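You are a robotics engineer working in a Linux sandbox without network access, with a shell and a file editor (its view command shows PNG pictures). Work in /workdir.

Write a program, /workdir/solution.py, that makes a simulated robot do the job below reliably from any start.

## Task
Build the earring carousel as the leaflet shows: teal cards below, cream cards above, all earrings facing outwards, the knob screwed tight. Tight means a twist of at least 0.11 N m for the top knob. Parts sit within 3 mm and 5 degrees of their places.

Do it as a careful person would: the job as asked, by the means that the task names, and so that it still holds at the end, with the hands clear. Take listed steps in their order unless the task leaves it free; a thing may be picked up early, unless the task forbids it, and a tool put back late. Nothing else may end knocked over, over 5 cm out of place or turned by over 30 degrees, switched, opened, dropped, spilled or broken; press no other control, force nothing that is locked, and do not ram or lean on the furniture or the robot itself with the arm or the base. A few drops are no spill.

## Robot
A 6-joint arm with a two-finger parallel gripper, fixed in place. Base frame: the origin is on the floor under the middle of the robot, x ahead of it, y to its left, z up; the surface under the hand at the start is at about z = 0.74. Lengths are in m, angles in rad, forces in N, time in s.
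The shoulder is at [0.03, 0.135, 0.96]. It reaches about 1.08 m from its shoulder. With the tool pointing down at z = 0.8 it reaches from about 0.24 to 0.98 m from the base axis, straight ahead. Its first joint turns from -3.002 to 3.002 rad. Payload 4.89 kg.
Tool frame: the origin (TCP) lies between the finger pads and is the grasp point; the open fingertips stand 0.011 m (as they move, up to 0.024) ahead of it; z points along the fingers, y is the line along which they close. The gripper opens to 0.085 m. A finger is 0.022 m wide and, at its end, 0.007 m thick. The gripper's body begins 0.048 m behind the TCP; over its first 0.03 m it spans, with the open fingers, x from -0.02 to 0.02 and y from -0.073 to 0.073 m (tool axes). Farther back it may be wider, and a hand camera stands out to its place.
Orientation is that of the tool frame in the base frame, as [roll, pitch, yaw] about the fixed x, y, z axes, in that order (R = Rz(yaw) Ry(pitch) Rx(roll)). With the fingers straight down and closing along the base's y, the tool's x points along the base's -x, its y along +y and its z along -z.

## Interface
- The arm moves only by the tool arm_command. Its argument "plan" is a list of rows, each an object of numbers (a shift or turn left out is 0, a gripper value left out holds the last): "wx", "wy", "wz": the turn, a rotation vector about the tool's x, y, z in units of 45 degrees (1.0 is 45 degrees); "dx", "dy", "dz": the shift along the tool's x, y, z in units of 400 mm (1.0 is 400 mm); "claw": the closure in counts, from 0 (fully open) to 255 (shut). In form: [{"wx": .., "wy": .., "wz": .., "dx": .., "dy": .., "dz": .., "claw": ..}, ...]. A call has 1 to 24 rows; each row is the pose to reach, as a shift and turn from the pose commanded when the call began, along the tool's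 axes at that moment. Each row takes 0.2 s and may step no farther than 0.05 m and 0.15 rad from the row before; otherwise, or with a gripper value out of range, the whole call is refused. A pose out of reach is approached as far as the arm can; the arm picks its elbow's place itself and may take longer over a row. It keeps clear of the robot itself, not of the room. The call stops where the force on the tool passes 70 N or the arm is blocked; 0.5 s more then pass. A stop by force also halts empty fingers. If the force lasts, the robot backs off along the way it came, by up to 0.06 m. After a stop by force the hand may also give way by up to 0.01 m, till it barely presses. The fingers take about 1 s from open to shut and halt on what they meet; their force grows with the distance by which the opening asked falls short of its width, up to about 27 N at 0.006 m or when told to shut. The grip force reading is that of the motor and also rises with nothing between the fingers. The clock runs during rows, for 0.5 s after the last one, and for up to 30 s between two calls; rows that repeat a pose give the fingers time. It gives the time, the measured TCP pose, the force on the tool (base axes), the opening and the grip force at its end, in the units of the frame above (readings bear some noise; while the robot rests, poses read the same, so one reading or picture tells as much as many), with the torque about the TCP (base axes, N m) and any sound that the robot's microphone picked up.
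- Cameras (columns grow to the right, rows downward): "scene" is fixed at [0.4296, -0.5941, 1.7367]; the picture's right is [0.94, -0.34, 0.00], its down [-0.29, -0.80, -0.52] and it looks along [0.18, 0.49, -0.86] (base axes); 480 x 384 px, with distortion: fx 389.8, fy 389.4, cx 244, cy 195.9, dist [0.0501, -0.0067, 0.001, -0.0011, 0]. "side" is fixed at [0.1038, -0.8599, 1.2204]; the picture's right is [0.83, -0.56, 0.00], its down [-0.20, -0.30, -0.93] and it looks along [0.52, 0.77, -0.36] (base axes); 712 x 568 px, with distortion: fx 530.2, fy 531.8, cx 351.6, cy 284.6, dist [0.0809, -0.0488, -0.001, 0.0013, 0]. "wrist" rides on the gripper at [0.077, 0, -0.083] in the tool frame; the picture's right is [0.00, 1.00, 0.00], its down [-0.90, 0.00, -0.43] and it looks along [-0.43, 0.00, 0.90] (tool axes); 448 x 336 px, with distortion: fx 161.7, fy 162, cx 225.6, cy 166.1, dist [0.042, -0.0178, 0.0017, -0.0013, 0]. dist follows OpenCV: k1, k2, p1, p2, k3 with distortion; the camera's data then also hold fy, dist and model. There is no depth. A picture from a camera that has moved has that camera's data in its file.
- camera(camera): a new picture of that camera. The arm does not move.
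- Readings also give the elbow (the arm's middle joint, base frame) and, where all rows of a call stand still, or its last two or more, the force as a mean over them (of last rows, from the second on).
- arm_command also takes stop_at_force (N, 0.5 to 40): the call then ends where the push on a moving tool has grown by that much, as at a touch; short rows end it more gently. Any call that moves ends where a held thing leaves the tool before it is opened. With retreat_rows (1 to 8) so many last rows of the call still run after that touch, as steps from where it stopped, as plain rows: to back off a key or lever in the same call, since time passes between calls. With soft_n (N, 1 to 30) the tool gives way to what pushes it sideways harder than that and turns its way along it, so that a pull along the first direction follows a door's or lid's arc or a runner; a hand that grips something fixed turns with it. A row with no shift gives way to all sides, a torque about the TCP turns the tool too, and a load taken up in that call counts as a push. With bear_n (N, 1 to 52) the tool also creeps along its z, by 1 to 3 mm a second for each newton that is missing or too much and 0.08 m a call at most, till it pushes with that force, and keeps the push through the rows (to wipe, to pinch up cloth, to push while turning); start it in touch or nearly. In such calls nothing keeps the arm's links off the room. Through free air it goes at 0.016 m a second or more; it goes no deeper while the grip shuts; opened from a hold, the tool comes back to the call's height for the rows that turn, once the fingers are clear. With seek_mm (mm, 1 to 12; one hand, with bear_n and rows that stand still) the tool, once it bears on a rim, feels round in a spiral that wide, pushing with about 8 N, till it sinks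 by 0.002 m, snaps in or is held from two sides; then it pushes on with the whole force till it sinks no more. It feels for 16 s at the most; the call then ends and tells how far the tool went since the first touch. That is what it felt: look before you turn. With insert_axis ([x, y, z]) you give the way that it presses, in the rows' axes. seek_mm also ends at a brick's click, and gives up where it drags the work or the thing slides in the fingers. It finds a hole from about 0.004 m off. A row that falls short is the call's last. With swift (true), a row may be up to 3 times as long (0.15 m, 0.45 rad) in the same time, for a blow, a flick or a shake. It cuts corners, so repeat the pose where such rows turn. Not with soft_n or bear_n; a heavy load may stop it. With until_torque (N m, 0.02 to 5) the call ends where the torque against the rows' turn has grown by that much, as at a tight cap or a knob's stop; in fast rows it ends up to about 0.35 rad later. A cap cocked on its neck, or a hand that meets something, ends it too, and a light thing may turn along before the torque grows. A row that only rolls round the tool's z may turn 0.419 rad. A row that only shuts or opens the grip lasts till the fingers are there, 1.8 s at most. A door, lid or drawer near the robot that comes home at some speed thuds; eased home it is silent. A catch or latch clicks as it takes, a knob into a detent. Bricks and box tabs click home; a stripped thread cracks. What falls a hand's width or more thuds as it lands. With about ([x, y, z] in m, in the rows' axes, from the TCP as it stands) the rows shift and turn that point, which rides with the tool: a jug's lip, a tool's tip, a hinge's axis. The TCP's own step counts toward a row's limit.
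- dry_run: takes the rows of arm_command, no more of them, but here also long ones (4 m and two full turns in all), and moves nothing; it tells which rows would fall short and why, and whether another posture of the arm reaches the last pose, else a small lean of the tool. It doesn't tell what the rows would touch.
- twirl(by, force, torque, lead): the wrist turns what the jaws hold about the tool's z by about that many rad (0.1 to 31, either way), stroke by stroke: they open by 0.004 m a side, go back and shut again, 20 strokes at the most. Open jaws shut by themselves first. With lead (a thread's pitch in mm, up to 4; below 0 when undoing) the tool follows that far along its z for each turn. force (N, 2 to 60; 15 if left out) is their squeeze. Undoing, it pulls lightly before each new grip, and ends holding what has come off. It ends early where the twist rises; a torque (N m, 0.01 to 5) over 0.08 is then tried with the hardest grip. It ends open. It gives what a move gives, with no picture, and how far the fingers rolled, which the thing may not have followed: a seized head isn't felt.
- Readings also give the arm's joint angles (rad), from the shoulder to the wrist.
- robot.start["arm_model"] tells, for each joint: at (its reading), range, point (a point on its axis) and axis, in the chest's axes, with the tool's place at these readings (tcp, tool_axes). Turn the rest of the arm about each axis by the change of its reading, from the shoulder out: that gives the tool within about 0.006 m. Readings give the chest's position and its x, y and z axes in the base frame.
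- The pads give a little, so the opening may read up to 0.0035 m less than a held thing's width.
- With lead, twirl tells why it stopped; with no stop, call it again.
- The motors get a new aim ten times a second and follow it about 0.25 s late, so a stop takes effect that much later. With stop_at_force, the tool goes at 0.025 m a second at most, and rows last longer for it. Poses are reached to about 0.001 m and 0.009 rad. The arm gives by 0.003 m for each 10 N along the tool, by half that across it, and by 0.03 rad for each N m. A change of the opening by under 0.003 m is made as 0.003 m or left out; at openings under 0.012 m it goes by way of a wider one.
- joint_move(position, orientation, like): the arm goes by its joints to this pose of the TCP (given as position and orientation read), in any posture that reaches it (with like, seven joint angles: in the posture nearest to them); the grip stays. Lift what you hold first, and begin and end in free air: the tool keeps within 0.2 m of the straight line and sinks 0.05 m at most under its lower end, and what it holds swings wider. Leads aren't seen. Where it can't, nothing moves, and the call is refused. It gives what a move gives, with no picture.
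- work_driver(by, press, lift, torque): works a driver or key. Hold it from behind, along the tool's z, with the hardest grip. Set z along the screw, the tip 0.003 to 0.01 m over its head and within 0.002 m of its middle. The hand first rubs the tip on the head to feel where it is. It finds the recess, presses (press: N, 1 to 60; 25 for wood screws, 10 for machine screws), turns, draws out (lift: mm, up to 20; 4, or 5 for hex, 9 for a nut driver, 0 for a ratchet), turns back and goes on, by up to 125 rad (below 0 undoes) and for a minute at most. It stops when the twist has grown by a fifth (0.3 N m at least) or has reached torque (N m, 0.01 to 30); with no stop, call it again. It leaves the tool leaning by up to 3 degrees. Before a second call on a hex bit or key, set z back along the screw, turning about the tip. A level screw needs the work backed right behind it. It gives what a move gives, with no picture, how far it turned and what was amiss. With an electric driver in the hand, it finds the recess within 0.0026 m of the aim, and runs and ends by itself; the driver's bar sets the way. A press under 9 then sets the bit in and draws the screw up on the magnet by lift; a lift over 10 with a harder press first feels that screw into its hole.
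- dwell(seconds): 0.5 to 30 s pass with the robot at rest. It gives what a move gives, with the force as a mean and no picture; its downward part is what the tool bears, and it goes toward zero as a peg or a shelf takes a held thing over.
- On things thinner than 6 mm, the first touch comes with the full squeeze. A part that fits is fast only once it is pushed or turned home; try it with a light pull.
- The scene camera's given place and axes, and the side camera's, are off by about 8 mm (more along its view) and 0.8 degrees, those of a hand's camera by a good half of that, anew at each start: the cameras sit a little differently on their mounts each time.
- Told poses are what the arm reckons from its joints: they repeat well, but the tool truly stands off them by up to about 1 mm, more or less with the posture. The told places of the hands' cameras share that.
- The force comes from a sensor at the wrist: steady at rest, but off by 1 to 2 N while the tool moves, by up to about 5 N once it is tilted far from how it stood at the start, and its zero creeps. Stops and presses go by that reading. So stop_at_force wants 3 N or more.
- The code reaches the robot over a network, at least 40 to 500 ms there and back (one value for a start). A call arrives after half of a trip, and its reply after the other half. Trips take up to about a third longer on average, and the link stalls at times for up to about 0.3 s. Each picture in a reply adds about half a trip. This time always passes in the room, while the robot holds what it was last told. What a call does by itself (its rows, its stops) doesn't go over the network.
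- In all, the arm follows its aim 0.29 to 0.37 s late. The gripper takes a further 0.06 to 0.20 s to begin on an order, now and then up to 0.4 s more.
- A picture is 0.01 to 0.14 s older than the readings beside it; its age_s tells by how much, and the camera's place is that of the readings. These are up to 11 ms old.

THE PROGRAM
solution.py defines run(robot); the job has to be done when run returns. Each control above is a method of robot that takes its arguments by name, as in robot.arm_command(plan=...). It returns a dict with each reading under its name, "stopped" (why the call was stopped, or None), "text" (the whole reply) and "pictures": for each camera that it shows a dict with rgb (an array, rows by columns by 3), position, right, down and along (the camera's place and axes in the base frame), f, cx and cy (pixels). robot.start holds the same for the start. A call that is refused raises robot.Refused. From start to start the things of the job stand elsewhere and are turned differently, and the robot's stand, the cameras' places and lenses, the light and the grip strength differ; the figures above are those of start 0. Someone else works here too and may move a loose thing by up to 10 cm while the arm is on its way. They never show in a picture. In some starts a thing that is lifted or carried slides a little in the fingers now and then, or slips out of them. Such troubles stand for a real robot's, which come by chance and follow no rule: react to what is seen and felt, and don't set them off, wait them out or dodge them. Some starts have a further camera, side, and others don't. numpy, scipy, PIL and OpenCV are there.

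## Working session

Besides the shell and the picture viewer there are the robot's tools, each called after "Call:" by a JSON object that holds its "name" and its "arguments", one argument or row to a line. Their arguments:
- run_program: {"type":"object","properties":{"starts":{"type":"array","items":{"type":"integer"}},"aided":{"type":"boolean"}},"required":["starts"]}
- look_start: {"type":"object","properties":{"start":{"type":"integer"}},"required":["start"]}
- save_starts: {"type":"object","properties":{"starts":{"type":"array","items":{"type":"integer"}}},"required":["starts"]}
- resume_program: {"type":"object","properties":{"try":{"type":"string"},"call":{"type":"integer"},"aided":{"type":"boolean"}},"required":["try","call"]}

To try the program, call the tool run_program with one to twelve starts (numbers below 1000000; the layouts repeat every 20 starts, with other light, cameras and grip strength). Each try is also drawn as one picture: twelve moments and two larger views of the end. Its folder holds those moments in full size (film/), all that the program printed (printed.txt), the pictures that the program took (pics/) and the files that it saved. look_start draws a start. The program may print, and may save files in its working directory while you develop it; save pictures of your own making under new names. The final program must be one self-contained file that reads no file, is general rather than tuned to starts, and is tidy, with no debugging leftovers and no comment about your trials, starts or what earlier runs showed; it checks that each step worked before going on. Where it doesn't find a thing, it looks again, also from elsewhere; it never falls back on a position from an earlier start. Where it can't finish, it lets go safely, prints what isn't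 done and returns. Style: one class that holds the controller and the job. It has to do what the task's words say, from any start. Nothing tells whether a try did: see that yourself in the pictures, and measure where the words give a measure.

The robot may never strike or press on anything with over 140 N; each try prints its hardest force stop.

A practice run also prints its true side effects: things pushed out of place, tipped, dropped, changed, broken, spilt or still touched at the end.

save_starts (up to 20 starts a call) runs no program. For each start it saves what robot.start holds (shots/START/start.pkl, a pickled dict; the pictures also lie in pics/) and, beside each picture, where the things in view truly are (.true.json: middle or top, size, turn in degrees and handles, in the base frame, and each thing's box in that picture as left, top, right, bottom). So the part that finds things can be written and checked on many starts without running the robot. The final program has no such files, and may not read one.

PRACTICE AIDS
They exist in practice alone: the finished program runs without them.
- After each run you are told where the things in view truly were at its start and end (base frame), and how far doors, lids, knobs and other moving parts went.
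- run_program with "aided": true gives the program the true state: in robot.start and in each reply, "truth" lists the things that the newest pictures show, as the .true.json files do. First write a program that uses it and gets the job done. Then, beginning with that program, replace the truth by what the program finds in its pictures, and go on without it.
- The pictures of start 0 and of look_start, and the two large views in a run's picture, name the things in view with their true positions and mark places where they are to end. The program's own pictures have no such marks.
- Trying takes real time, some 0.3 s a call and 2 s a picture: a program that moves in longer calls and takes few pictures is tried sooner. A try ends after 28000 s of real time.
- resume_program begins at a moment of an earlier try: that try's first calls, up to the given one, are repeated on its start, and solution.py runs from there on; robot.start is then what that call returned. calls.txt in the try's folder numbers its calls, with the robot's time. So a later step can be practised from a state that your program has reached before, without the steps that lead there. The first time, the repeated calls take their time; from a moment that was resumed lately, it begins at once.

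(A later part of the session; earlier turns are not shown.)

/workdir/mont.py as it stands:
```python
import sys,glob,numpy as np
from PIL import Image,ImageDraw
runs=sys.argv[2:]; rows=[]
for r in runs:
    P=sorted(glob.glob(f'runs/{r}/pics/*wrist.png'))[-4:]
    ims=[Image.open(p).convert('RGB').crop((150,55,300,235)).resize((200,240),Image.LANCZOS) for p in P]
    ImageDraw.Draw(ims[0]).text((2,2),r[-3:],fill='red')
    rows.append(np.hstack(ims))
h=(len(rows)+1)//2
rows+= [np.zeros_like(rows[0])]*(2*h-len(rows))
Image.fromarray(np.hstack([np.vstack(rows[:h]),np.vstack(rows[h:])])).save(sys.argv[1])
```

Call:
{"name": "run_program", "arguments": {
  "starts": [3003,3004,3005,3006,3007,3008,3009,3010,3011,3012,3013,3014]
}}

```text
start 3003: the program ran to its end; ended at 1006 s after 421 calls; force stops 0; side effects: none; picture: runs/082_start3003/film.png
truly, at the start (base frame, m): carousel foot middle [0.628, -0.001, 0.842], turned -95.0 degrees; bearing ring middle [0.637, 0.35, 0.745], turned 12.0 degrees; spacer tube middle [0.492, 0.218, 0.767], turned 173.0 degrees; large tier middle [0.62, 0.18, 0.76], turned -84.0 degrees; earring card middle [0.758, 0.251, 0.782], turned -85.0 degrees; earring card middle [0.777, 0.048, 0.782], turned -85.0 degrees; earring card middle [0.693, -0.202, 0.782], turned -80.0 degrees; earring card middle [0.704, -0.269, 0.782], turned -80.0 degrees; small tier middle [0.485, -0.2, 0.775], turned 87.0 degrees; earring card middle [0.765, 0.184, 0.782], turned -85.0 degrees; earring card middle [0.783, -0.019, 0.782], turned -85.0 degrees; earring card middle [0.681, -0.135, 0.782], turned -80.0 degrees; earring card middle [0.727, -0.403, 0.782], turned -80.0 degrees; top knob middle [0.539, -0.379,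 0.749], turned -95.0 degrees; earring card middle [0.716, -0.336, 0.782], turned -80.0 degrees; card rack middle [0.706, -0.269, 0.751], turned -80.0 degrees
truly, at the end (base frame, m): carousel foot middle [0.628, -0.001, 0.842], turned -95.0 degrees; bearing ring middle [0.628, 0.0, 0.761], turned 33.0 degrees; spacer tube middle [0.628, -0.001, 0.834], turned 165.0 degrees; large tier middle [0.627, -0.001, 0.786], turned -90.0 degrees; earring card middle [0.567, -0.001, 0.806], turned -90.0 degrees; earring card middle [0.688, -0.001, 0.806], turned 90.0 degrees; earring card middle [0.628, 0.06, 0.806], turned 180.0 degrees; earring card middle [0.628, -0.062, 0.806], turned 0.0 degrees; small tier middle [0.628, -0.001, 0.896], turned 90.0 degrees; earring card middle [0.628, -0.044, 0.901], turned 0.0 degrees; earring card middle [0.627, 0.042, 0.901], turned -180.0 degrees; earring card middle [0.669, 0.0, 0.901], turned 90.0 degrees; earring card middle [0.585, -0.002, 0.901], turned -90.0 degrees; top knob middle [0.628, -0.001, 0.941], turned -99.0 degrees; earring card middle [0.771, 0.116, 0.782], turned -85.0 degrees; card rack middle [0.773, 0.116, 0.751], turned -85.0 degrees
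Setback at the knob: the knob is not where it was.
The carousel is built.

start 3004: the program ran to its end; ended at 958 s after 423 calls; force stops 0; side effects: none; picture: runs/082_start3004/film.png
truly, at the start (base frame, m): carousel foot middle [0.591, -0.166, 0.842], turned -94.0 degrees; bearing ring middle [0.609, 0.194, 0.745], turned 50.0 degrees; spacer tube middle [0.55, 0.229, 0.767], turned -92.0 degrees; large tier middle [0.591, 0.056, 0.76], turned 88.0 degrees; earring card middle [0.754, 0.245, 0.782], turned -78.0 degrees; earring card middle [0.797, 0.046, 0.782], turned -78.0 degrees; earring card middle [0.752, -0.281, 0.782], turned -86.0 degrees; earring card middle [0.756, -0.349, 0.782], turned -86.0 degrees; small tier middle [0.54, -0.413, 0.775], turned 1.0 degrees; earring card middle [0.768, 0.179, 0.782], turned -78.0 degrees; earring card middle [0.811, -0.021, 0.782], turned -78.0 degrees; earring card middle [0.747, -0.213, 0.782], turned -86.0 degrees; earring card middle [0.766, -0.484, 0.782], turned -86.0 degrees; top knob middle [0.743, -0.621, 0.749], turned 9.0 degrees; card rack middle [0.758, -0.348, 0.751], turned -86.0 degrees; earring card middle [0.761, -0.416, 0.782], turned -86.0 degrees
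truly, at the end (base frame, m): carousel foot middle [0.591, -0.166, 0.842], turned -94.0 degrees; bearing ring middle [0.591, -0.166, 0.761], turned -20.0 degrees; spacer tube middle [0.591, -0.166, 0.834], turned -88.0 degrees; large tier middle [0.591, -0.167, 0.786], turned 68.0 degrees; earring card middle [0.614, -0.111, 0.806], turned 158.0 degrees; earring card middle [0.569, -0.223, 0.806], turned -22.0 degrees; earring card middle [0.646, -0.189, 0.806], turned 68.0 degrees; earring card middle [0.536, -0.145, 0.806], turned -112.0 degrees; small tier middle [0.591, -0.166, 0.896], turned -21.0 degrees; earring card middle [0.606, -0.127, 0.901], turned 159.0 degrees; earring card middle [0.575, -0.205, 0.901], turned -21.0 degrees; earring card middle [0.63, -0.182, 0.901], turned 69.0 degrees; earring card middle [0.551, -0.15, 0.901], turned -111.0 degrees; top knob middle [0.591, -0.166, 0.941], turned 11.0 degrees; card rack middle [0.758, -0.348, 0.751], turned -86.0 degrees; earring card middle [0.782, 0.112, 0.782], turned -78.0 degrees
The carousel is built.

start 3005: the program ran to its end; ended at 937 s after 405 calls; force stops 0; side effects: none; picture: runs/082_start3005/film.png
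truly, at the start (base frame, m): carousel foot middle [0.632, -0.101, 0.842], turned 21.0 degrees; bearing ring middle [1.007, 0.184, 0.745], turned -172.0 degrees; spacer tube middle [0.677, 0.358, 0.767], turned -74.0 degrees; large tier middle [0.575, 0.157, 0.76], turned -152.0 degrees; earring card middle [0.819, 0.391, 0.782], turned -79.0 degrees; earring card middle [0.857, 0.191, 0.782], turned -79.0 degrees; earring card middle [0.847, -0.141, 0.782], turned -95.0 degrees; earring card middle [0.841, -0.209, 0.782], turned -95.0 degrees; small tier middle [0.635, -0.289, 0.775], turned -122.0 degrees; earring card middle [0.831, 0.325, 0.782], turned -79.0 degrees; earring card middle [0.87, 0.124, 0.782], turned -79.0 degrees; earring card middle [0.853, -0.074, 0.782], turned -95.0 degrees; earring card middle [0.83, -0.345, 0.782], turned -95.0 degrees; top knob middle [0.751, -0.44, 0.749], turned 165.0 degrees; card rack middle [0.843, -0.209, 0.751], turned -95.0 degrees; earring card middle [0.836, -0.277, 0.782], turned -95.0 degrees
truly, at the end (base frame, m): carousel foot middle [0.632, -0.101, 0.842], turned 21.0 degrees; bearing ring middle [0.632, -0.101, 0.761], turned -168.0 degrees; spacer tube middle [0.632, -0.101, 0.834], turned -68.0 degrees; large tier middle [0.632, -0.101, 0.786], turned -156.0 degrees; earring card middle [0.686, -0.077, 0.806], turned 114.0 degrees; earring card middle [0.577, -0.124, 0.806], turned -66.0 degrees; earring card middle [0.607, -0.045, 0.806], turned -156.0 degrees; earring card middle [0.655, -0.155, 0.806], turned 24.0 degrees; small tier middle [0.632, -0.101, 0.896], turned -156.0 degrees; earring card middle [0.615, -0.062, 0.901], turned -156.0 degrees; earring card middle [0.649, -0.14,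 0.901], turned 24.0 degrees; earring card middle [0.67, -0.084, 0.901], turned 114.0 degrees; earring card middle [0.593, -0.118, 0.901], turned -66.0 degrees; top knob middle [0.632, -0.101, 0.941], turned 175.0 degrees; earring card middle [0.835, -0.277, 0.782], turned -95.0 degrees; card rack middle [0.843, -0.209, 0.751], turned -95.0 degrees
The carousel is built.

start 3006: the program ran to its end; ended at 1577 s after 705 calls; force stops 0; side effects: none; picture: runs/082_start3006/film.png
truly, at the start (base frame, m): carousel foot middle [0.585, -0.198, 0.842], turned -90.0 degrees; bearing ring middle [0.86, -0.101, 0.745], turned -102.0 degrees; spacer tube middle [0.666, -0.052, 0.767], turned -161.0 degrees; large tier middle [0.518, -0.015, 0.76], turned -93.0 degrees; earring card middle [0.724, 0.147, 0.782], turned -84.0 degrees; earring card middle [0.747, -0.056, 0.782], turned -84.0 degrees; earring card middle [0.727, -0.364, 0.782], turned -90.0 degrees; earring card middle [0.727, -0.432, 0.782], turned -90.0 degrees; small tier middle [0.619, -0.365, 0.775], turned -176.0 degrees; earring card middle [0.731, 0.079, 0.782], turned -84.0 degrees; earring card middle [0.754, -0.123, 0.782], turned -84.0 degrees; earring card middle [0.728, -0.296, 0.782], turned -90.0 degrees; earring card middle [0.727, -0.568, 0.782], turned -90.0 degrees; top knob middle [0.433, -0.296, 0.749], turned 113.0 degrees
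truly, at the end (base frame, m): carousel foot middle [0.585, -0.198, 0.842], turned -90.0 degrees; bearing ring middle [0.585, -0.198, 0.761], turned -112.0 degrees; spacer tube middle [0.584, -0.198, 0.834], turned -89.0 degrees; large tier middle [0.585, -0.197, 0.786], turned -92.0 degrees; earring card middle [0.587, -0.138, 0.806], turned 178.0 degrees; earring card middle [0.582, -0.258, 0.806], turned -2.0 degrees; earring card middle [0.645, -0.199, 0.806], turned 88.0 degrees; earring card middle [0.524, -0.194, 0.806], turned -92.0 degrees; small tier middle [0.584, -0.197, 0.896], turned 178.0 degrees; earring card middle [0.586, -0.155, 0.901], turned 178.0 degrees; earring card middle [0.583, -0.24, 0.901], turned -2.0 degrees; earring card middle [0.626, -0.2, 0.901], turned 88.0 degrees; earring card middle [0.542, -0.196, 0.901], turned -92.0 degrees; top knob middle [0.585, -0.198, 0.941], turned 115.0 degrees; earring card middle [0.74, 0.012, 0.782], turned -84.0 degrees; card rack middle [0.741, 0.012, 0.751], turned -84.0 degrees
Setback at teal card 2: the arm stopped in row 4: the held thing left the tool; the commanded pose is now the measured one.
Setback at the spacer: the arm stopped in row 8: the held thing left the tool; the commanded pose is now the measured one.
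Setback at cream card 2: the arm stopped in row 10: the held thing left the tool; the commanded pose is now the measured one.
The carousel is built.

start 3007: the program ran to its end; ended at 953 s after 431 calls; force stops 0; side effects: none; picture: runs/082_start3007/film.png
truly, at the start (base frame, m): carousel foot middle [0.448, -0.451, 0.842], turned -22.0 degrees; bearing ring middle [0.634, -0.566, 0.745], turned -15.0 degrees; spacer tube middle [0.526, -0.125, 0.767], turned 50.0 degrees; large tier middle [0.599, -0.327, 0.76], turned 135.0 degrees; earring card middle [0.909, -0.282, 0.782], turned -137.0 degrees; earring card middle [0.759, -0.42, 0.782], turned -137.0 degrees; earring card middle [0.375, -0.733, 0.782], turned -136.0 degrees; earring card middle [0.326, -0.78, 0.782], turned -136.0 degrees; small tier middle [0.242, -0.567, 0.775], turned -41.0 degrees; earring card middle [0.859, -0.328, 0.782], turned -137.0 degrees; earring card middle [0.709, -0.466, 0.782], turned -137.0 degrees; earring card middle [0.424, -0.685, 0.782], turned -136.0 degrees; earring card middle [0.229, -0.875, 0.782], turned -136.0 degrees; top knob middle [0.234, -0.961, 0.749], turned -102.0 degrees
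truly, at the end (base frame, m): carousel foot middle [0.448, -0.451, 0.842], turned -22.0 degrees; bearing ring middle [0.448, -0.452, 0.761], turned -42.0 degrees; spacer tube middle [0.448, -0.451, 0.834], turned 46.0 degrees; large tier middle [0.448, -0.451, 0.786], turned 135.0 degrees; earring card middle [0.406, -0.408, 0.806], turned -135.0 degrees; earring card middle [0.491, -0.409, 0.806], turned 135.0 degrees; earring card middle [0.491, -0.494, 0.806], turned 45.0 degrees; earring card middle [0.405, -0.494, 0.806], turned -45.0 degrees; small tier middle [0.448, -0.452, 0.896], turned -46.0 degrees; earring card middle [0.419, -0.421, 0.901], turned -136.0 degrees; earring card middle [0.478, -0.421, 0.901], turned 134.0 degrees; earring card middle [0.476, -0.48, 0.901], turned 44.0 degrees; earring card middle [0.418, -0.481, 0.901], turned -46.0 degrees; top knob middle [0.448, -0.451, 0.941], turned -117.0 degrees; earring card middle [0.809, -0.373, 0.782], turned -137.0 degrees; card rack middle [0.81, -0.375, 0.751], turned -137.0 degrees
The carousel is built.

start 3008: the program ran to its end; ended at 988 s after 431 calls; force stops 0; side effects: none; picture: runs/082_start3008/film.png
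truly, at the start (base frame, m): carousel foot middle [0.64, -0.178, 0.842], turned 119.0 degrees; bearing ring middle [0.758, 0.367, 0.745], turned 171.0 degrees; spacer tube middle [0.776, 0.04, 0.767], turned -51.0 degrees; large tier middle [0.646, 0.202, 0.76], turned 46.0 degrees; earring card middle [0.891, 0.217, 0.782], turned -97.0 degrees; earring card middle [0.864, 0.015, 0.782], turned -97.0 degrees; earring card middle [0.873, -0.331, 0.782], turned -104.0 degrees; earring card middle [0.857, -0.397, 0.782], turned -104.0 degrees; small tier middle [0.686, -0.381, 0.775], turned 51.0 degrees; earring card middle [0.882, 0.15, 0.782], turned -97.0 degrees; earring card middle [0.856, -0.053, 0.782], turned -97.0 degrees; earring card middle [0.889, -0.265, 0.782], turned -104.0 degrees; earring card middle [0.824, -0.529, 0.782], turned -104.0 degrees; top knob middle [0.793, -0.146, 0.749], turned -80.0 degrees
truly, at the end (base frame, m): carousel foot middle [0.64, -0.178, 0.842], turned 119.0 degrees; bearing ring middle [0.64, -0.178, 0.761], turned 158.0 degrees; spacer tube middle [0.64, -0.178, 0.834], turned -49.0 degrees; large tier middle [0.639, -0.178, 0.786], turned 45.0 degrees; earring card middle [0.682, -0.135, 0.806], turned 135.0 degrees; earring card middle [0.683, -0.221, 0.806], turned 45.0 degrees; earring card middle [0.597, -0.135, 0.806], turned -135.0 degrees; earring card middle [0.597, -0.222, 0.806], turned -45.0 degrees; small tier middle [0.64, -0.178, 0.896], turned 45.0 degrees; earring card middle [0.67, -0.148, 0.901], turned 135.0 degrees; earring card middle [0.67, -0.207, 0.901], turned 45.0 degrees; earring card middle [0.61, -0.148, 0.901], turned -135.0 degrees; earring card middle [0.611, -0.207, 0.901],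 turned -45.0 degrees; top knob middle [0.64, -0.178, 0.941], turned -92.0 degrees; card rack middle [0.859, -0.397, 0.751], turned -104.0 degrees; earring card middle [0.84, -0.463, 0.782], turned -104.0 degrees
Setback at the knob: the knob is not where it was.
The carousel is built.

start 3009: the program ran to its end; ended at 999 s after 404 calls; force stops 0; side effects: none; picture: runs/082_start3009/film.png
truly, at the start (base frame, m): carousel foot middle [0.607, -0.035, 0.842], turned -56.0 degrees; bearing ring middle [0.887, 0.292, 0.745], turned -19.0 degrees; spacer tube middle [0.562, 0.434, 0.767], turned -1.0 degrees; large tier middle [0.646, 0.164, 0.76], turned -97.0 degrees; earring card middle [0.893, 0.216, 0.782], turned -86.0 degrees; earring card middle [0.908, 0.013, 0.782], turned -86.0 degrees; earring card middle [0.766, -0.274, 0.782], turned -93.0 degrees; earring card middle [0.762, -0.342, 0.782], turned -93.0 degrees; small tier middle [0.613, -0.237, 0.775], turned -68.0 degrees; earring card middle [0.898, 0.149, 0.782], turned -86.0 degrees; earring card middle [0.913, -0.055, 0.782], turned -86.0 degrees; earring card middle [0.769, -0.206, 0.782], turned -93.0 degrees; earring card middle [0.756, -0.478, 0.782], turned -93.0 degrees; top knob middle [0.86, -0.406, 0.749], turned 13.0 degrees
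truly, at the end (base frame, m): carousel foot middle [0.607, -0.035, 0.842], turned -56.0 degrees; bearing ring middle [0.607, -0.035, 0.761], turned -23.0 degrees; spacer tube middle [0.606, -0.035, 0.834], turned 4.0 degrees; large tier middle [0.606, -0.035, 0.786], turned -114.0 degrees; earring card middle [0.551, -0.01, 0.806], turned -114.0 degrees; earring card middle [0.662, -0.059, 0.806], turned 66.0 degrees; earring card middle [0.581, -0.09, 0.806], turned -24.0 degrees; earring card middle [0.63, 0.021, 0.806], turned 156.0 degrees; small tier middle [0.606, -0.035, 0.896], turned -113.0 degrees; earring card middle [0.59, -0.073, 0.901], turned -23.0 degrees; earring card middle [0.567, -0.019, 0.901], turned -113.0 degrees; earring card middle [0.622, 0.005, 0.901], turned 157.0 degrees; earring card middle [0.646, -0.051, 0.901], turned 67.0 degrees; top knob middle [0.607, -0.035, 0.941], turned 14.0 degrees; earring card middle [0.904, 0.081, 0.782], turned -86.0 degrees; card rack middle [0.765, -0.342, 0.751], turned -93.0 degrees
The carousel is built.

start 3010: the program ran to its end; ended at 1118 s after 430 calls; force stops 0; side effects: none; picture: runs/082_start3010/film.png
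truly, at the start (base frame, m): carousel foot middle [0.607, 0.173, 0.842], turned -102.0 degrees; bearing ring middle [0.756, 0.241, 0.745], turned 83.0 degrees; spacer tube middle [0.913, 0.557, 0.767], turned -125.0 degrees; large tier middle [0.487, 0.422, 0.76], turned -96.0 degrees; earring card middle [0.736, 0.631, 0.782], turned -90.0 degrees; earring card middle [0.736, 0.427, 0.782], turned -90.0 degrees; earring card middle [0.773, 0.076, 0.782], turned -84.0 degrees; earring card middle [0.78, 0.009, 0.782], turned -84.0 degrees; small tier middle [0.64, -0.018, 0.775], turned -117.0 degrees; earring card middle [0.736, 0.563, 0.782], turned -90.0 degrees; earring card middle [0.737, 0.359, 0.782], turned -90.0 degrees; earring card middle [0.766, 0.144, 0.782], turned -84.0 degrees; earring card middle [0.793, -0.127, 0.782], turned -84.0 degrees; top knob middle [0.52, -0.115, 0.749], turned -161.0 degrees; earring card middle [0.786, -0.059, 0.782], turned -84.0 degrees; card rack middle [0.782, 0.009, 0.751], turned -84.0 degrees
truly, at the end (base frame, m): carousel foot middle [0.607, 0.173, 0.842], turned -102.0 degrees; bearing ring middle [0.607, 0.172, 0.761], turned 151.0 degrees; spacer tube middle [0.607, 0.173, 0.834], turned -112.0 degrees; large tier middle [0.607, 0.173, 0.786], turned -113.0 degrees; earring card middle [0.552, 0.197, 0.806], turned -113.0 degrees; earring card middle [0.63, 0.227, 0.806], turned 157.0 degrees; earring card middle [0.584, 0.117, 0.806], turned -23.0 degrees; earring card middle [0.663, 0.15, 0.806], turned 67.0 degrees; small tier middle [0.607, 0.173, 0.896], turned -113.0 degrees; earring card middle [0.568, 0.189, 0.901], turned -113.0 degrees; earring card middle [0.591, 0.134, 0.901], turned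 -23.0 degrees; earring card middle [0.625, 0.211, 0.901], turned 157.0 degrees; earring card middle [0.646, 0.157, 0.901], turned 67.0 degrees; top knob middle [0.607, 0.173, 0.941], turned -137.0 degrees; earring card middle [0.737, 0.495, 0.782], turned -90.0 degrees; card rack middle [0.738, 0.495, 0.751], turned -90.0 degrees
The carousel is built.

start 3011: the program ran to its end; ended at 1114 s after 415 calls; force stops 0; side effects: none; picture: runs/082_start3011/film.png
truly, at the start (base frame, m): carousel foot middle [0.532, -0.056, 0.842], turned 172.0 degrees; bearing ring middle [0.886, 0.09, 0.745], turned 169.0 degrees; spacer tube middle [0.885, 0.333, 0.767], turned 95.0 degrees; large tier middle [0.509, 0.149, 0.76], turned 127.0 degrees; earring card middle [0.717, 0.298, 0.782], turned -93.0 degrees; earring card middle [0.708, 0.094, 0.782], turned -93.0 degrees; earring card middle [0.692, -0.143, 0.782], turned -81.0 degrees; earring card middle [0.703, -0.211, 0.782], turned -81.0 degrees; small tier middle [0.493, -0.291, 0.775], turned 84.0 degrees; earring card middle [0.714, 0.23, 0.782], turned -93.0 degrees; earring card middle [0.705, 0.026, 0.782], turned -93.0 degrees; earring card middle [0.681, -0.076, 0.782], turned -81.0 degrees; earring card middle [0.725, -0.345, 0.782], turned -81.0 degrees; top knob middle [0.58, -0.431, 0.749], turned -57.0 degrees; earring card middle [0.714, -0.278, 0.782], turned -81.0 degrees; card rack middle [0.705, -0.21, 0.751], turned -81.0 degrees
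truly, at the end (base frame, m): carousel foot middle [0.532, -0.056, 0.842], turned 172.0 degrees; bearing ring middle [0.532, -0.056, 0.761], turned 114.0 degrees; spacer tube middle [0.532, -0.057, 0.834], turned 89.0 degrees; large tier middle [0.532, -0.057, 0.786], turned 112.0 degrees; earring card middle [0.589, -0.034, 0.806], turned 112.0 degrees; earring card middle [0.511, 0.0, 0.806], turned -158.0 degrees; earring card middle [0.554, -0.112, 0.806], turned 22.0 degrees; earring card middle [0.476, -0.079, 0.806], turned -68.0 degrees; small tier middle [0.532, -0.057, 0.896], turned 111.0 degrees; earring card middle [0.572, -0.042, 0.901], turned 111.0 degrees; earring card middle [0.548, -0.096, 0.901], turned 21.0 degrees; earring card middle [0.517, -0.017, 0.901], turned -159.0 degrees; earring card middle [0.492, -0.072, 0.901], turned -69.0 degrees; top knob middle [0.532, -0.056, 0.941], turned -51.0 degrees; card rack middle [0.705, -0.21, 0.751], turned -81.0 degrees; earring card middle [0.714, -0.278, 0.782], turned -81.0 degrees
The carousel is built.

start 3012: the program ran to its end; ended at 993 s after 448 calls; force stops 0; side effects: none; picture: runs/082_start3012/film.png
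truly, at the start (base frame, m): carousel foot middle [0.655, -0.044, 0.842], turned -105.0 degrees; bearing ring middle [0.573, 0.361, 0.745], turned -157.0 degrees; spacer tube middle [0.648, 0.474, 0.767], turned 87.0 degrees; large tier middle [0.596, 0.183, 0.76], turned -155.0 degrees; earring card middle [0.846, 0.406, 0.782], turned -88.0 degrees; earring card middle [0.854, 0.202, 0.782], turned -88.0 degrees; earring card middle [0.798, -0.146, 0.782], turned -94.0 degrees; earring card middle [0.793, -0.214, 0.782], turned -94.0 degrees; small tier middle [0.424, -0.232, 0.775], turned 86.0 degrees; earring card middle [0.849, 0.338, 0.782], turned -88.0 degrees; earring card middle [0.857, 0.134, 0.782], turned -88.0 degrees; earring card middle [0.802, -0.078, 0.782], turned -94.0 degrees; earring card middle [0.784, -0.349, 0.782], turned -94.0 degrees; top knob middle [0.648, -0.363, 0.749], turned -147.0 degrees; earring card middle [0.852, 0.27, 0.782], turned -88.0 degrees; card rack middle [0.853, 0.27, 0.751], turned -88.0 degrees
truly, at the end (base frame, m): carousel foot middle [0.655, -0.044, 0.842], turned -105.0 degrees; bearing ring middle [0.656, -0.044, 0.761], turned -155.0 degrees; spacer tube middle [0.655, -0.045, 0.834], turned 70.0 degrees; large tier middle [0.655, -0.044, 0.786], turned -156.0 degrees; earring card middle [0.711, -0.02, 0.806], turned 114.0 degrees; earring card middle [0.6, -0.069, 0.806], turned -66.0 degrees; earring card middle [0.679, -0.1, 0.806], turned 24.0 degrees; earring card middle [0.631, 0.011, 0.806], turned -156.0 degrees; small tier middle [0.655, -0.045, 0.896], turned 114.0 degrees; earring card middle [0.638, -0.006, 0.901], turned -156.0 degrees; earring card middle [0.616, -0.062, 0.901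], turned -66.0 degrees; earring card middle [0.694, -0.028, 0.901], turned 114.0 degrees; earring card middle [0.673, -0.084, 0.901], turned 24.0 degrees; top knob middle [0.655, -0.044, 0.941], turned -140.0 degrees; card rack middle [0.795, -0.214, 0.751], turned -94.0 degrees; earring card middle [0.789, -0.281, 0.782], turned -94.0 degrees
The carousel is built.

start 3013: the program ran to its end; ended at 920 s after 395 calls; force stops 0; side effects: none; picture: runs/082_start3013/film.png
truly, at the start (base frame, m): carousel foot middle [0.636, -0.115, 0.842], turned 17.0 degrees; bearing ring middle [0.883, 0.186, 0.745], turned -119.0 degrees; spacer tube middle [0.907, -0.067, 0.767], turned -18.0 degrees; large tier middle [0.611, 0.109, 0.76], turned -112.0 degrees; earring card middle [0.78, 0.196, 0.782], turned -83.0 degrees; earring card middle [0.805, -0.007, 0.782], turned -83.0 degrees; earring card middle [0.839, -0.29, 0.782], turned -92.0 degrees; earring card middle [0.836, -0.358, 0.782], turned -92.0 degrees; small tier middle [0.669, -0.335, 0.775], turned 168.0 degrees; earring card middle [0.788, 0.128, 0.782], turned -83.0 degrees; earring card middle [0.814, -0.074, 0.782], turned -83.0 degrees; earring card middle [0.842, -0.222, 0.782], turned -92.0 degrees; earring card middle [0.83, -0.494, 0.782], turned -92.0 degrees; top knob middle [0.629, -0.454, 0.749], turned 80.0 degrees; earring card middle [0.833, -0.426, 0.782], turned -92.0 degrees; card rack middle [0.838, -0.358, 0.751], turned -92.0 degrees
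truly, at the end (base frame, m): carousel foot middle [0.636, -0.115, 0.842], turned 17.0 degrees; bearing ring middle [0.636, -0.114, 0.761], turned -139.0 degrees; spacer tube middle [0.636, -0.115, 0.834], turned -24.0 degrees; large tier middle [0.636, -0.115, 0.786], turned -115.0 degrees; earring card middle [0.659, -0.061, 0.806], turned 155.0 degrees; earring card middle [0.611, -0.17, 0.806], turned -25.0 degrees; earring card middle [0.691, -0.141, 0.806], turned 65.0 degrees; earring card middle [0.58, -0.091, 0.806], turned -115.0 degrees; small tier middle [0.636, -0.115, 0.896], turned 155.0 degrees; earring card middle [0.672, -0.132, 0.901], turned 65.0 degrees; earring card middle [0.654, -0.076, 0.901], turned 155.0 degrees; earring card middle [0.617, -0.153, 0.901], turned -25.0 degrees; earring card middle [0.598, -0.098, 0.901], turned -115.0 degrees; top knob middle [0.636, -0.115, 0.941], turned 81.0 degrees; earring card middle [0.797, 0.061, 0.782], turned -83.0 degrees; card rack middle [0.799, 0.061, 0.751], turned -83.0 degrees
The carousel is built.

start 3014: the program ran to its end; ended at 1073 s after 427 calls; force stops 0; side effects: none; picture: runs/082_start3014/film.png
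truly, at the start (base frame, m): carousel foot middle [0.649, -0.251, 0.842], turned 170.0 degrees; bearing ring middle [0.57, 0.277, 0.745], turned 94.0 degrees; spacer tube middle [0.759, 0.253, 0.767], turned 179.0 degrees; large tier middle [0.556, -0.02, 0.76], turned 169.0 degrees; earring card middle [0.856, 0.143, 0.782], turned -99.0 degrees; earring card middle [0.826, -0.059, 0.782], turned -99.0 degrees; earring card middle [0.802, -0.364, 0.782], turned -90.0 degrees; earring card middle [0.801, -0.432, 0.782], turned -90.0 degrees; small tier middle [0.577, -0.514, 0.775], turned 179.0 degrees; earring card middle [0.846, 0.075, 0.782], turned -99.0 degrees; earring card middle [0.816, -0.126, 0.782], turned -99.0 degrees; earring card middle [0.802, -0.296, 0.782], turned -90.0 degrees; earring card middle [0.801, -0.568, 0.782], turned -90.0 degrees; top knob middle [0.79, -0.643, 0.749], turned -22.0 degrees; earring card middle [0.836, 0.008, 0.782], turned -99.0 degrees; card rack middle [0.838, 0.008, 0.751], turned -99.0 degrees
truly, at the end (base frame, m): carousel foot middle [0.563, -0.24, 0.842], turned 171.0 degrees; bearing ring middle [0.563, -0.24, 0.761], turned 117.0 degrees; spacer tube middle [0.563, -0.24, 0.834], turned 174.0 degrees; large tier middle [0.563, -0.24, 0.786], turned 157.0 degrees; earring card middle [0.587, -0.184, 0.806], turned 157.0 degrees; earring card middle [0.54, -0.296, 0.806], turned -23.0 degrees; earring card middle [0.619, -0.262, 0.806], turned 67.0 degrees; earring card middle [0.507, -0.217, 0.806], turned -113.0 degrees; small tier middle [0.563, -0.24, 0.896], turned 157.0 degrees; earring card middle [0.58, -0.202, 0.901], turned 157.0 degrees; earring card middle [0.602, -0.256, 0.901], turned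 67.0 degrees; earring card middle [0.547, -0.279, 0.901], turned -23.0 degrees; earring card middle [0.524, -0.224, 0.901], turned -113.0 degrees; top knob middle [0.563, -0.24, 0.941], turned -20.0 degrees
The carousel is built.
```

```bash
cd /workdir && cmp solution.py runs/082_start3014/solution.py && echo same-file; grep -n "^KNOB_TORQUE\|^ATTEMPTS" solution.py; python3 mont.py v/end1.png $(ls runs | grep '^082_'); cat > chk82.py <<'E'
import numpy as np
# foot xy | large tier yaw, small tier yaw | 4 teal (x,y,yaw) | 4 cream (x,y,yaw), from the end truths of run 082
D={3003:((.628,-.001),(-90,90),[(.567,-.001,-90),(.688,-.001,90),(.628,.06,180),(.628,-.062,0)],[(.628,-.044,0),(.627,.042,-180),(.669,0,90),(.585,-.002,-90)]),
3004:((.591,-.166),(68,-21),[(.614,-.111,158),(.569,-.223,-22),(.646,-.189,68),(.536,-.145,-112)],[(.606,-.127,159),(.575,-.205,-21),(.63,-.182,69),(.551,-.15,-111)]),
3005:((.632,-.101),(-156,-156),[(.686,-.077,114),(.577,-.124,-66),(.607,-.045,-156),(.655,-.155,24)],[(.615,-.062,-156),(.649,-.14,24),(.67,-.084,114),(.593,-.118,-66)]),
3006:((.585,-.198),(-92,178),[(.587,-.138,178),(.582,-.258,-2),(.645,-.199,88),(.524,-.194,-92)],[(.586,-.155,178),(.583,-.24,-2),(.626,-.2,88),(.542,-.196,-92)]),
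3007:((.448,-.451),(135,-46),[(.406,-.408,-135),(.491,-.409,135),(.491,-.494,45),(.405,-.494,-45)],[(.419,-.421,-136),(.478,-.421,134),(.476,-.48,44),(.418,-.481,-46)]),
3008:((.64,-.178),(45,45),[(.682,-.135,135),(.683,-.221,45),(.597,-.135,-135),(.597,-.222,-45)],[(.67,-.148,135),(.67,-.207,45),(.61,-.148,-135),(.611,-.207,-45)]),
3009:((.607,-.035),(-114,-113),[(.551,-.01,-114),(.662,-.059,66),(.581,-.09,-24),(.63,.021,156)],[(.59,-.073,-23),(.567,-.019,-113),(.622,.005,157),(.646,-.051,67)]),
3010:((.607,.173),(-113,-113),[(.552,.197,-113),(.63,.227,157),(.584,.117,-23),(.663,.15,67)],[(.568,.189,-113),(.591,.134,-23),(.625,.211,157),(.646,.157,67)]),
3011:((.532,-.056),(112,111),[(.589,-.034,112),(.511,0,-158),(.554,-.112,22),(.476,-.079,-68)],[(.572,-.042,111),(.548,-.096,21),(.517,-.017,-159),(.492,-.072,-69)]),
3012:((.655,-.044),(-156,114),[(.711,-.02,114),(.6,-.069,-66),(.679,-.1,24),(.631,.011,-156)],[(.638,-.006,-156),(.616,-.062,-66),(.694,-.028,114),(.673,-.084,24)]),
3013:((.636,-.115),(-115,155),[(.659,-.061,155),(.611,-.17,-25),(.691,-.141,65),(.58,-.091,-115)],[(.672,-.132,65),(.654,-.076,155),(.617,-.153,-25),(.598,-.098,-115)]),
3014:((.563,-.24),(157,157),[(.587,-.184,157),(.54,-.296,-23),(.619,-.262,67),(.507,-.217,-113)],[(.58,-.202,157),(.602,-.256,67),(.547,-.279,-23),(.524,-.224,-113)])}
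for k,(f,(a,b),T,C) in D.items():
    o=[]
    for cards in T,C:
        c=np.array(cards); d=(c[:,:2]-f)*1e3; face=np.radians(c[:,2]-90); n=np.c_[np.cos(face),np.sin(face)]
        out=(d*n).sum(1); side=d[:,0]*n[:,1]-d[:,1]*n[:,0]; o.append('outwards %.1f..%.1f mm, sideways <=%.1f'%(out.min(),out.max(),abs(side).max()))
    print(k,'tiers differ by',(a-b+45)%90-45,'deg | lower:',o[0],'| upper:',o[1])
E
python3 chk82.py
```

```text
same-file
702:ATTEMPTS = 8
705:KNOB_TORQUE = 0.16
3003 tiers differ by 0 deg | lower: outwards 60.0..61.0 mm, sideways <=0.0 | upper: outwards 41.0..43.0 mm, sideways <=1.0
3004 tiers differ by -1 deg | lower: outwards 58.9..61.1 mm, sideways <=1.1 | upper: outwards 41.8..43.1 mm, sideways <=1.0
3005 tiers differ by 0 deg | lower: outwards 58.7..61.3 mm, sideways <=1.4 | upper: outwards 41.6..42.5 mm, sideways <=0.3
3006 tiers differ by 0 deg | lower: outwards 60.0..61.1 mm, sideways <=1.9 | upper: outwards 41.0..43.0 mm, sideways <=0.6
3007 tiers differ by 1 deg | lower: outwards 60.1..60.8 mm, sideways <=0.7 | upper: outwards 40.3..42.4 mm, sideways <=0.7
3008 tiers differ by 0 deg | lower: outwards 60.1..61.5 mm, sideways <=0.7 | upper: outwards 41.0..42.4 mm, sideways <=0.7
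3009 tiers differ by -1 deg | lower: outwards 60.0..61.3 mm, sideways <=1.8 | upper: outwards 41.6..43.1 mm, sideways <=1.8
3010 tiers differ by 0 deg | lower: outwards 58.7..60.5 mm, sideways <=0.7 | upper: outwards 42.0..42.2 mm, sideways <=1.7
3011 tiers differ by 1 deg | lower: outwards 59.8..61.1 mm, sideways <=1.5 | upper: outwards 41.8..43.1 mm, sideways <=1.3
3012 tiers differ by 0 deg | lower: outwards 60.0..60.9 mm, sideways <=0.9 | upper: outwards 41.6..43.9 mm, sideways <=1.2
3013 tiers differ by 0 deg | lower: outwards 58.7..60.9 mm, sideways <=2.0 | upper: outwards 39.8..43.0 mm, sideways <=1.2
3014 tiers differ by 0 deg | lower: outwards 60.1..60.9 mm, sideways <=1.6 | upper: outwards 41.6..42.2 mm, sideways <=0.8
```

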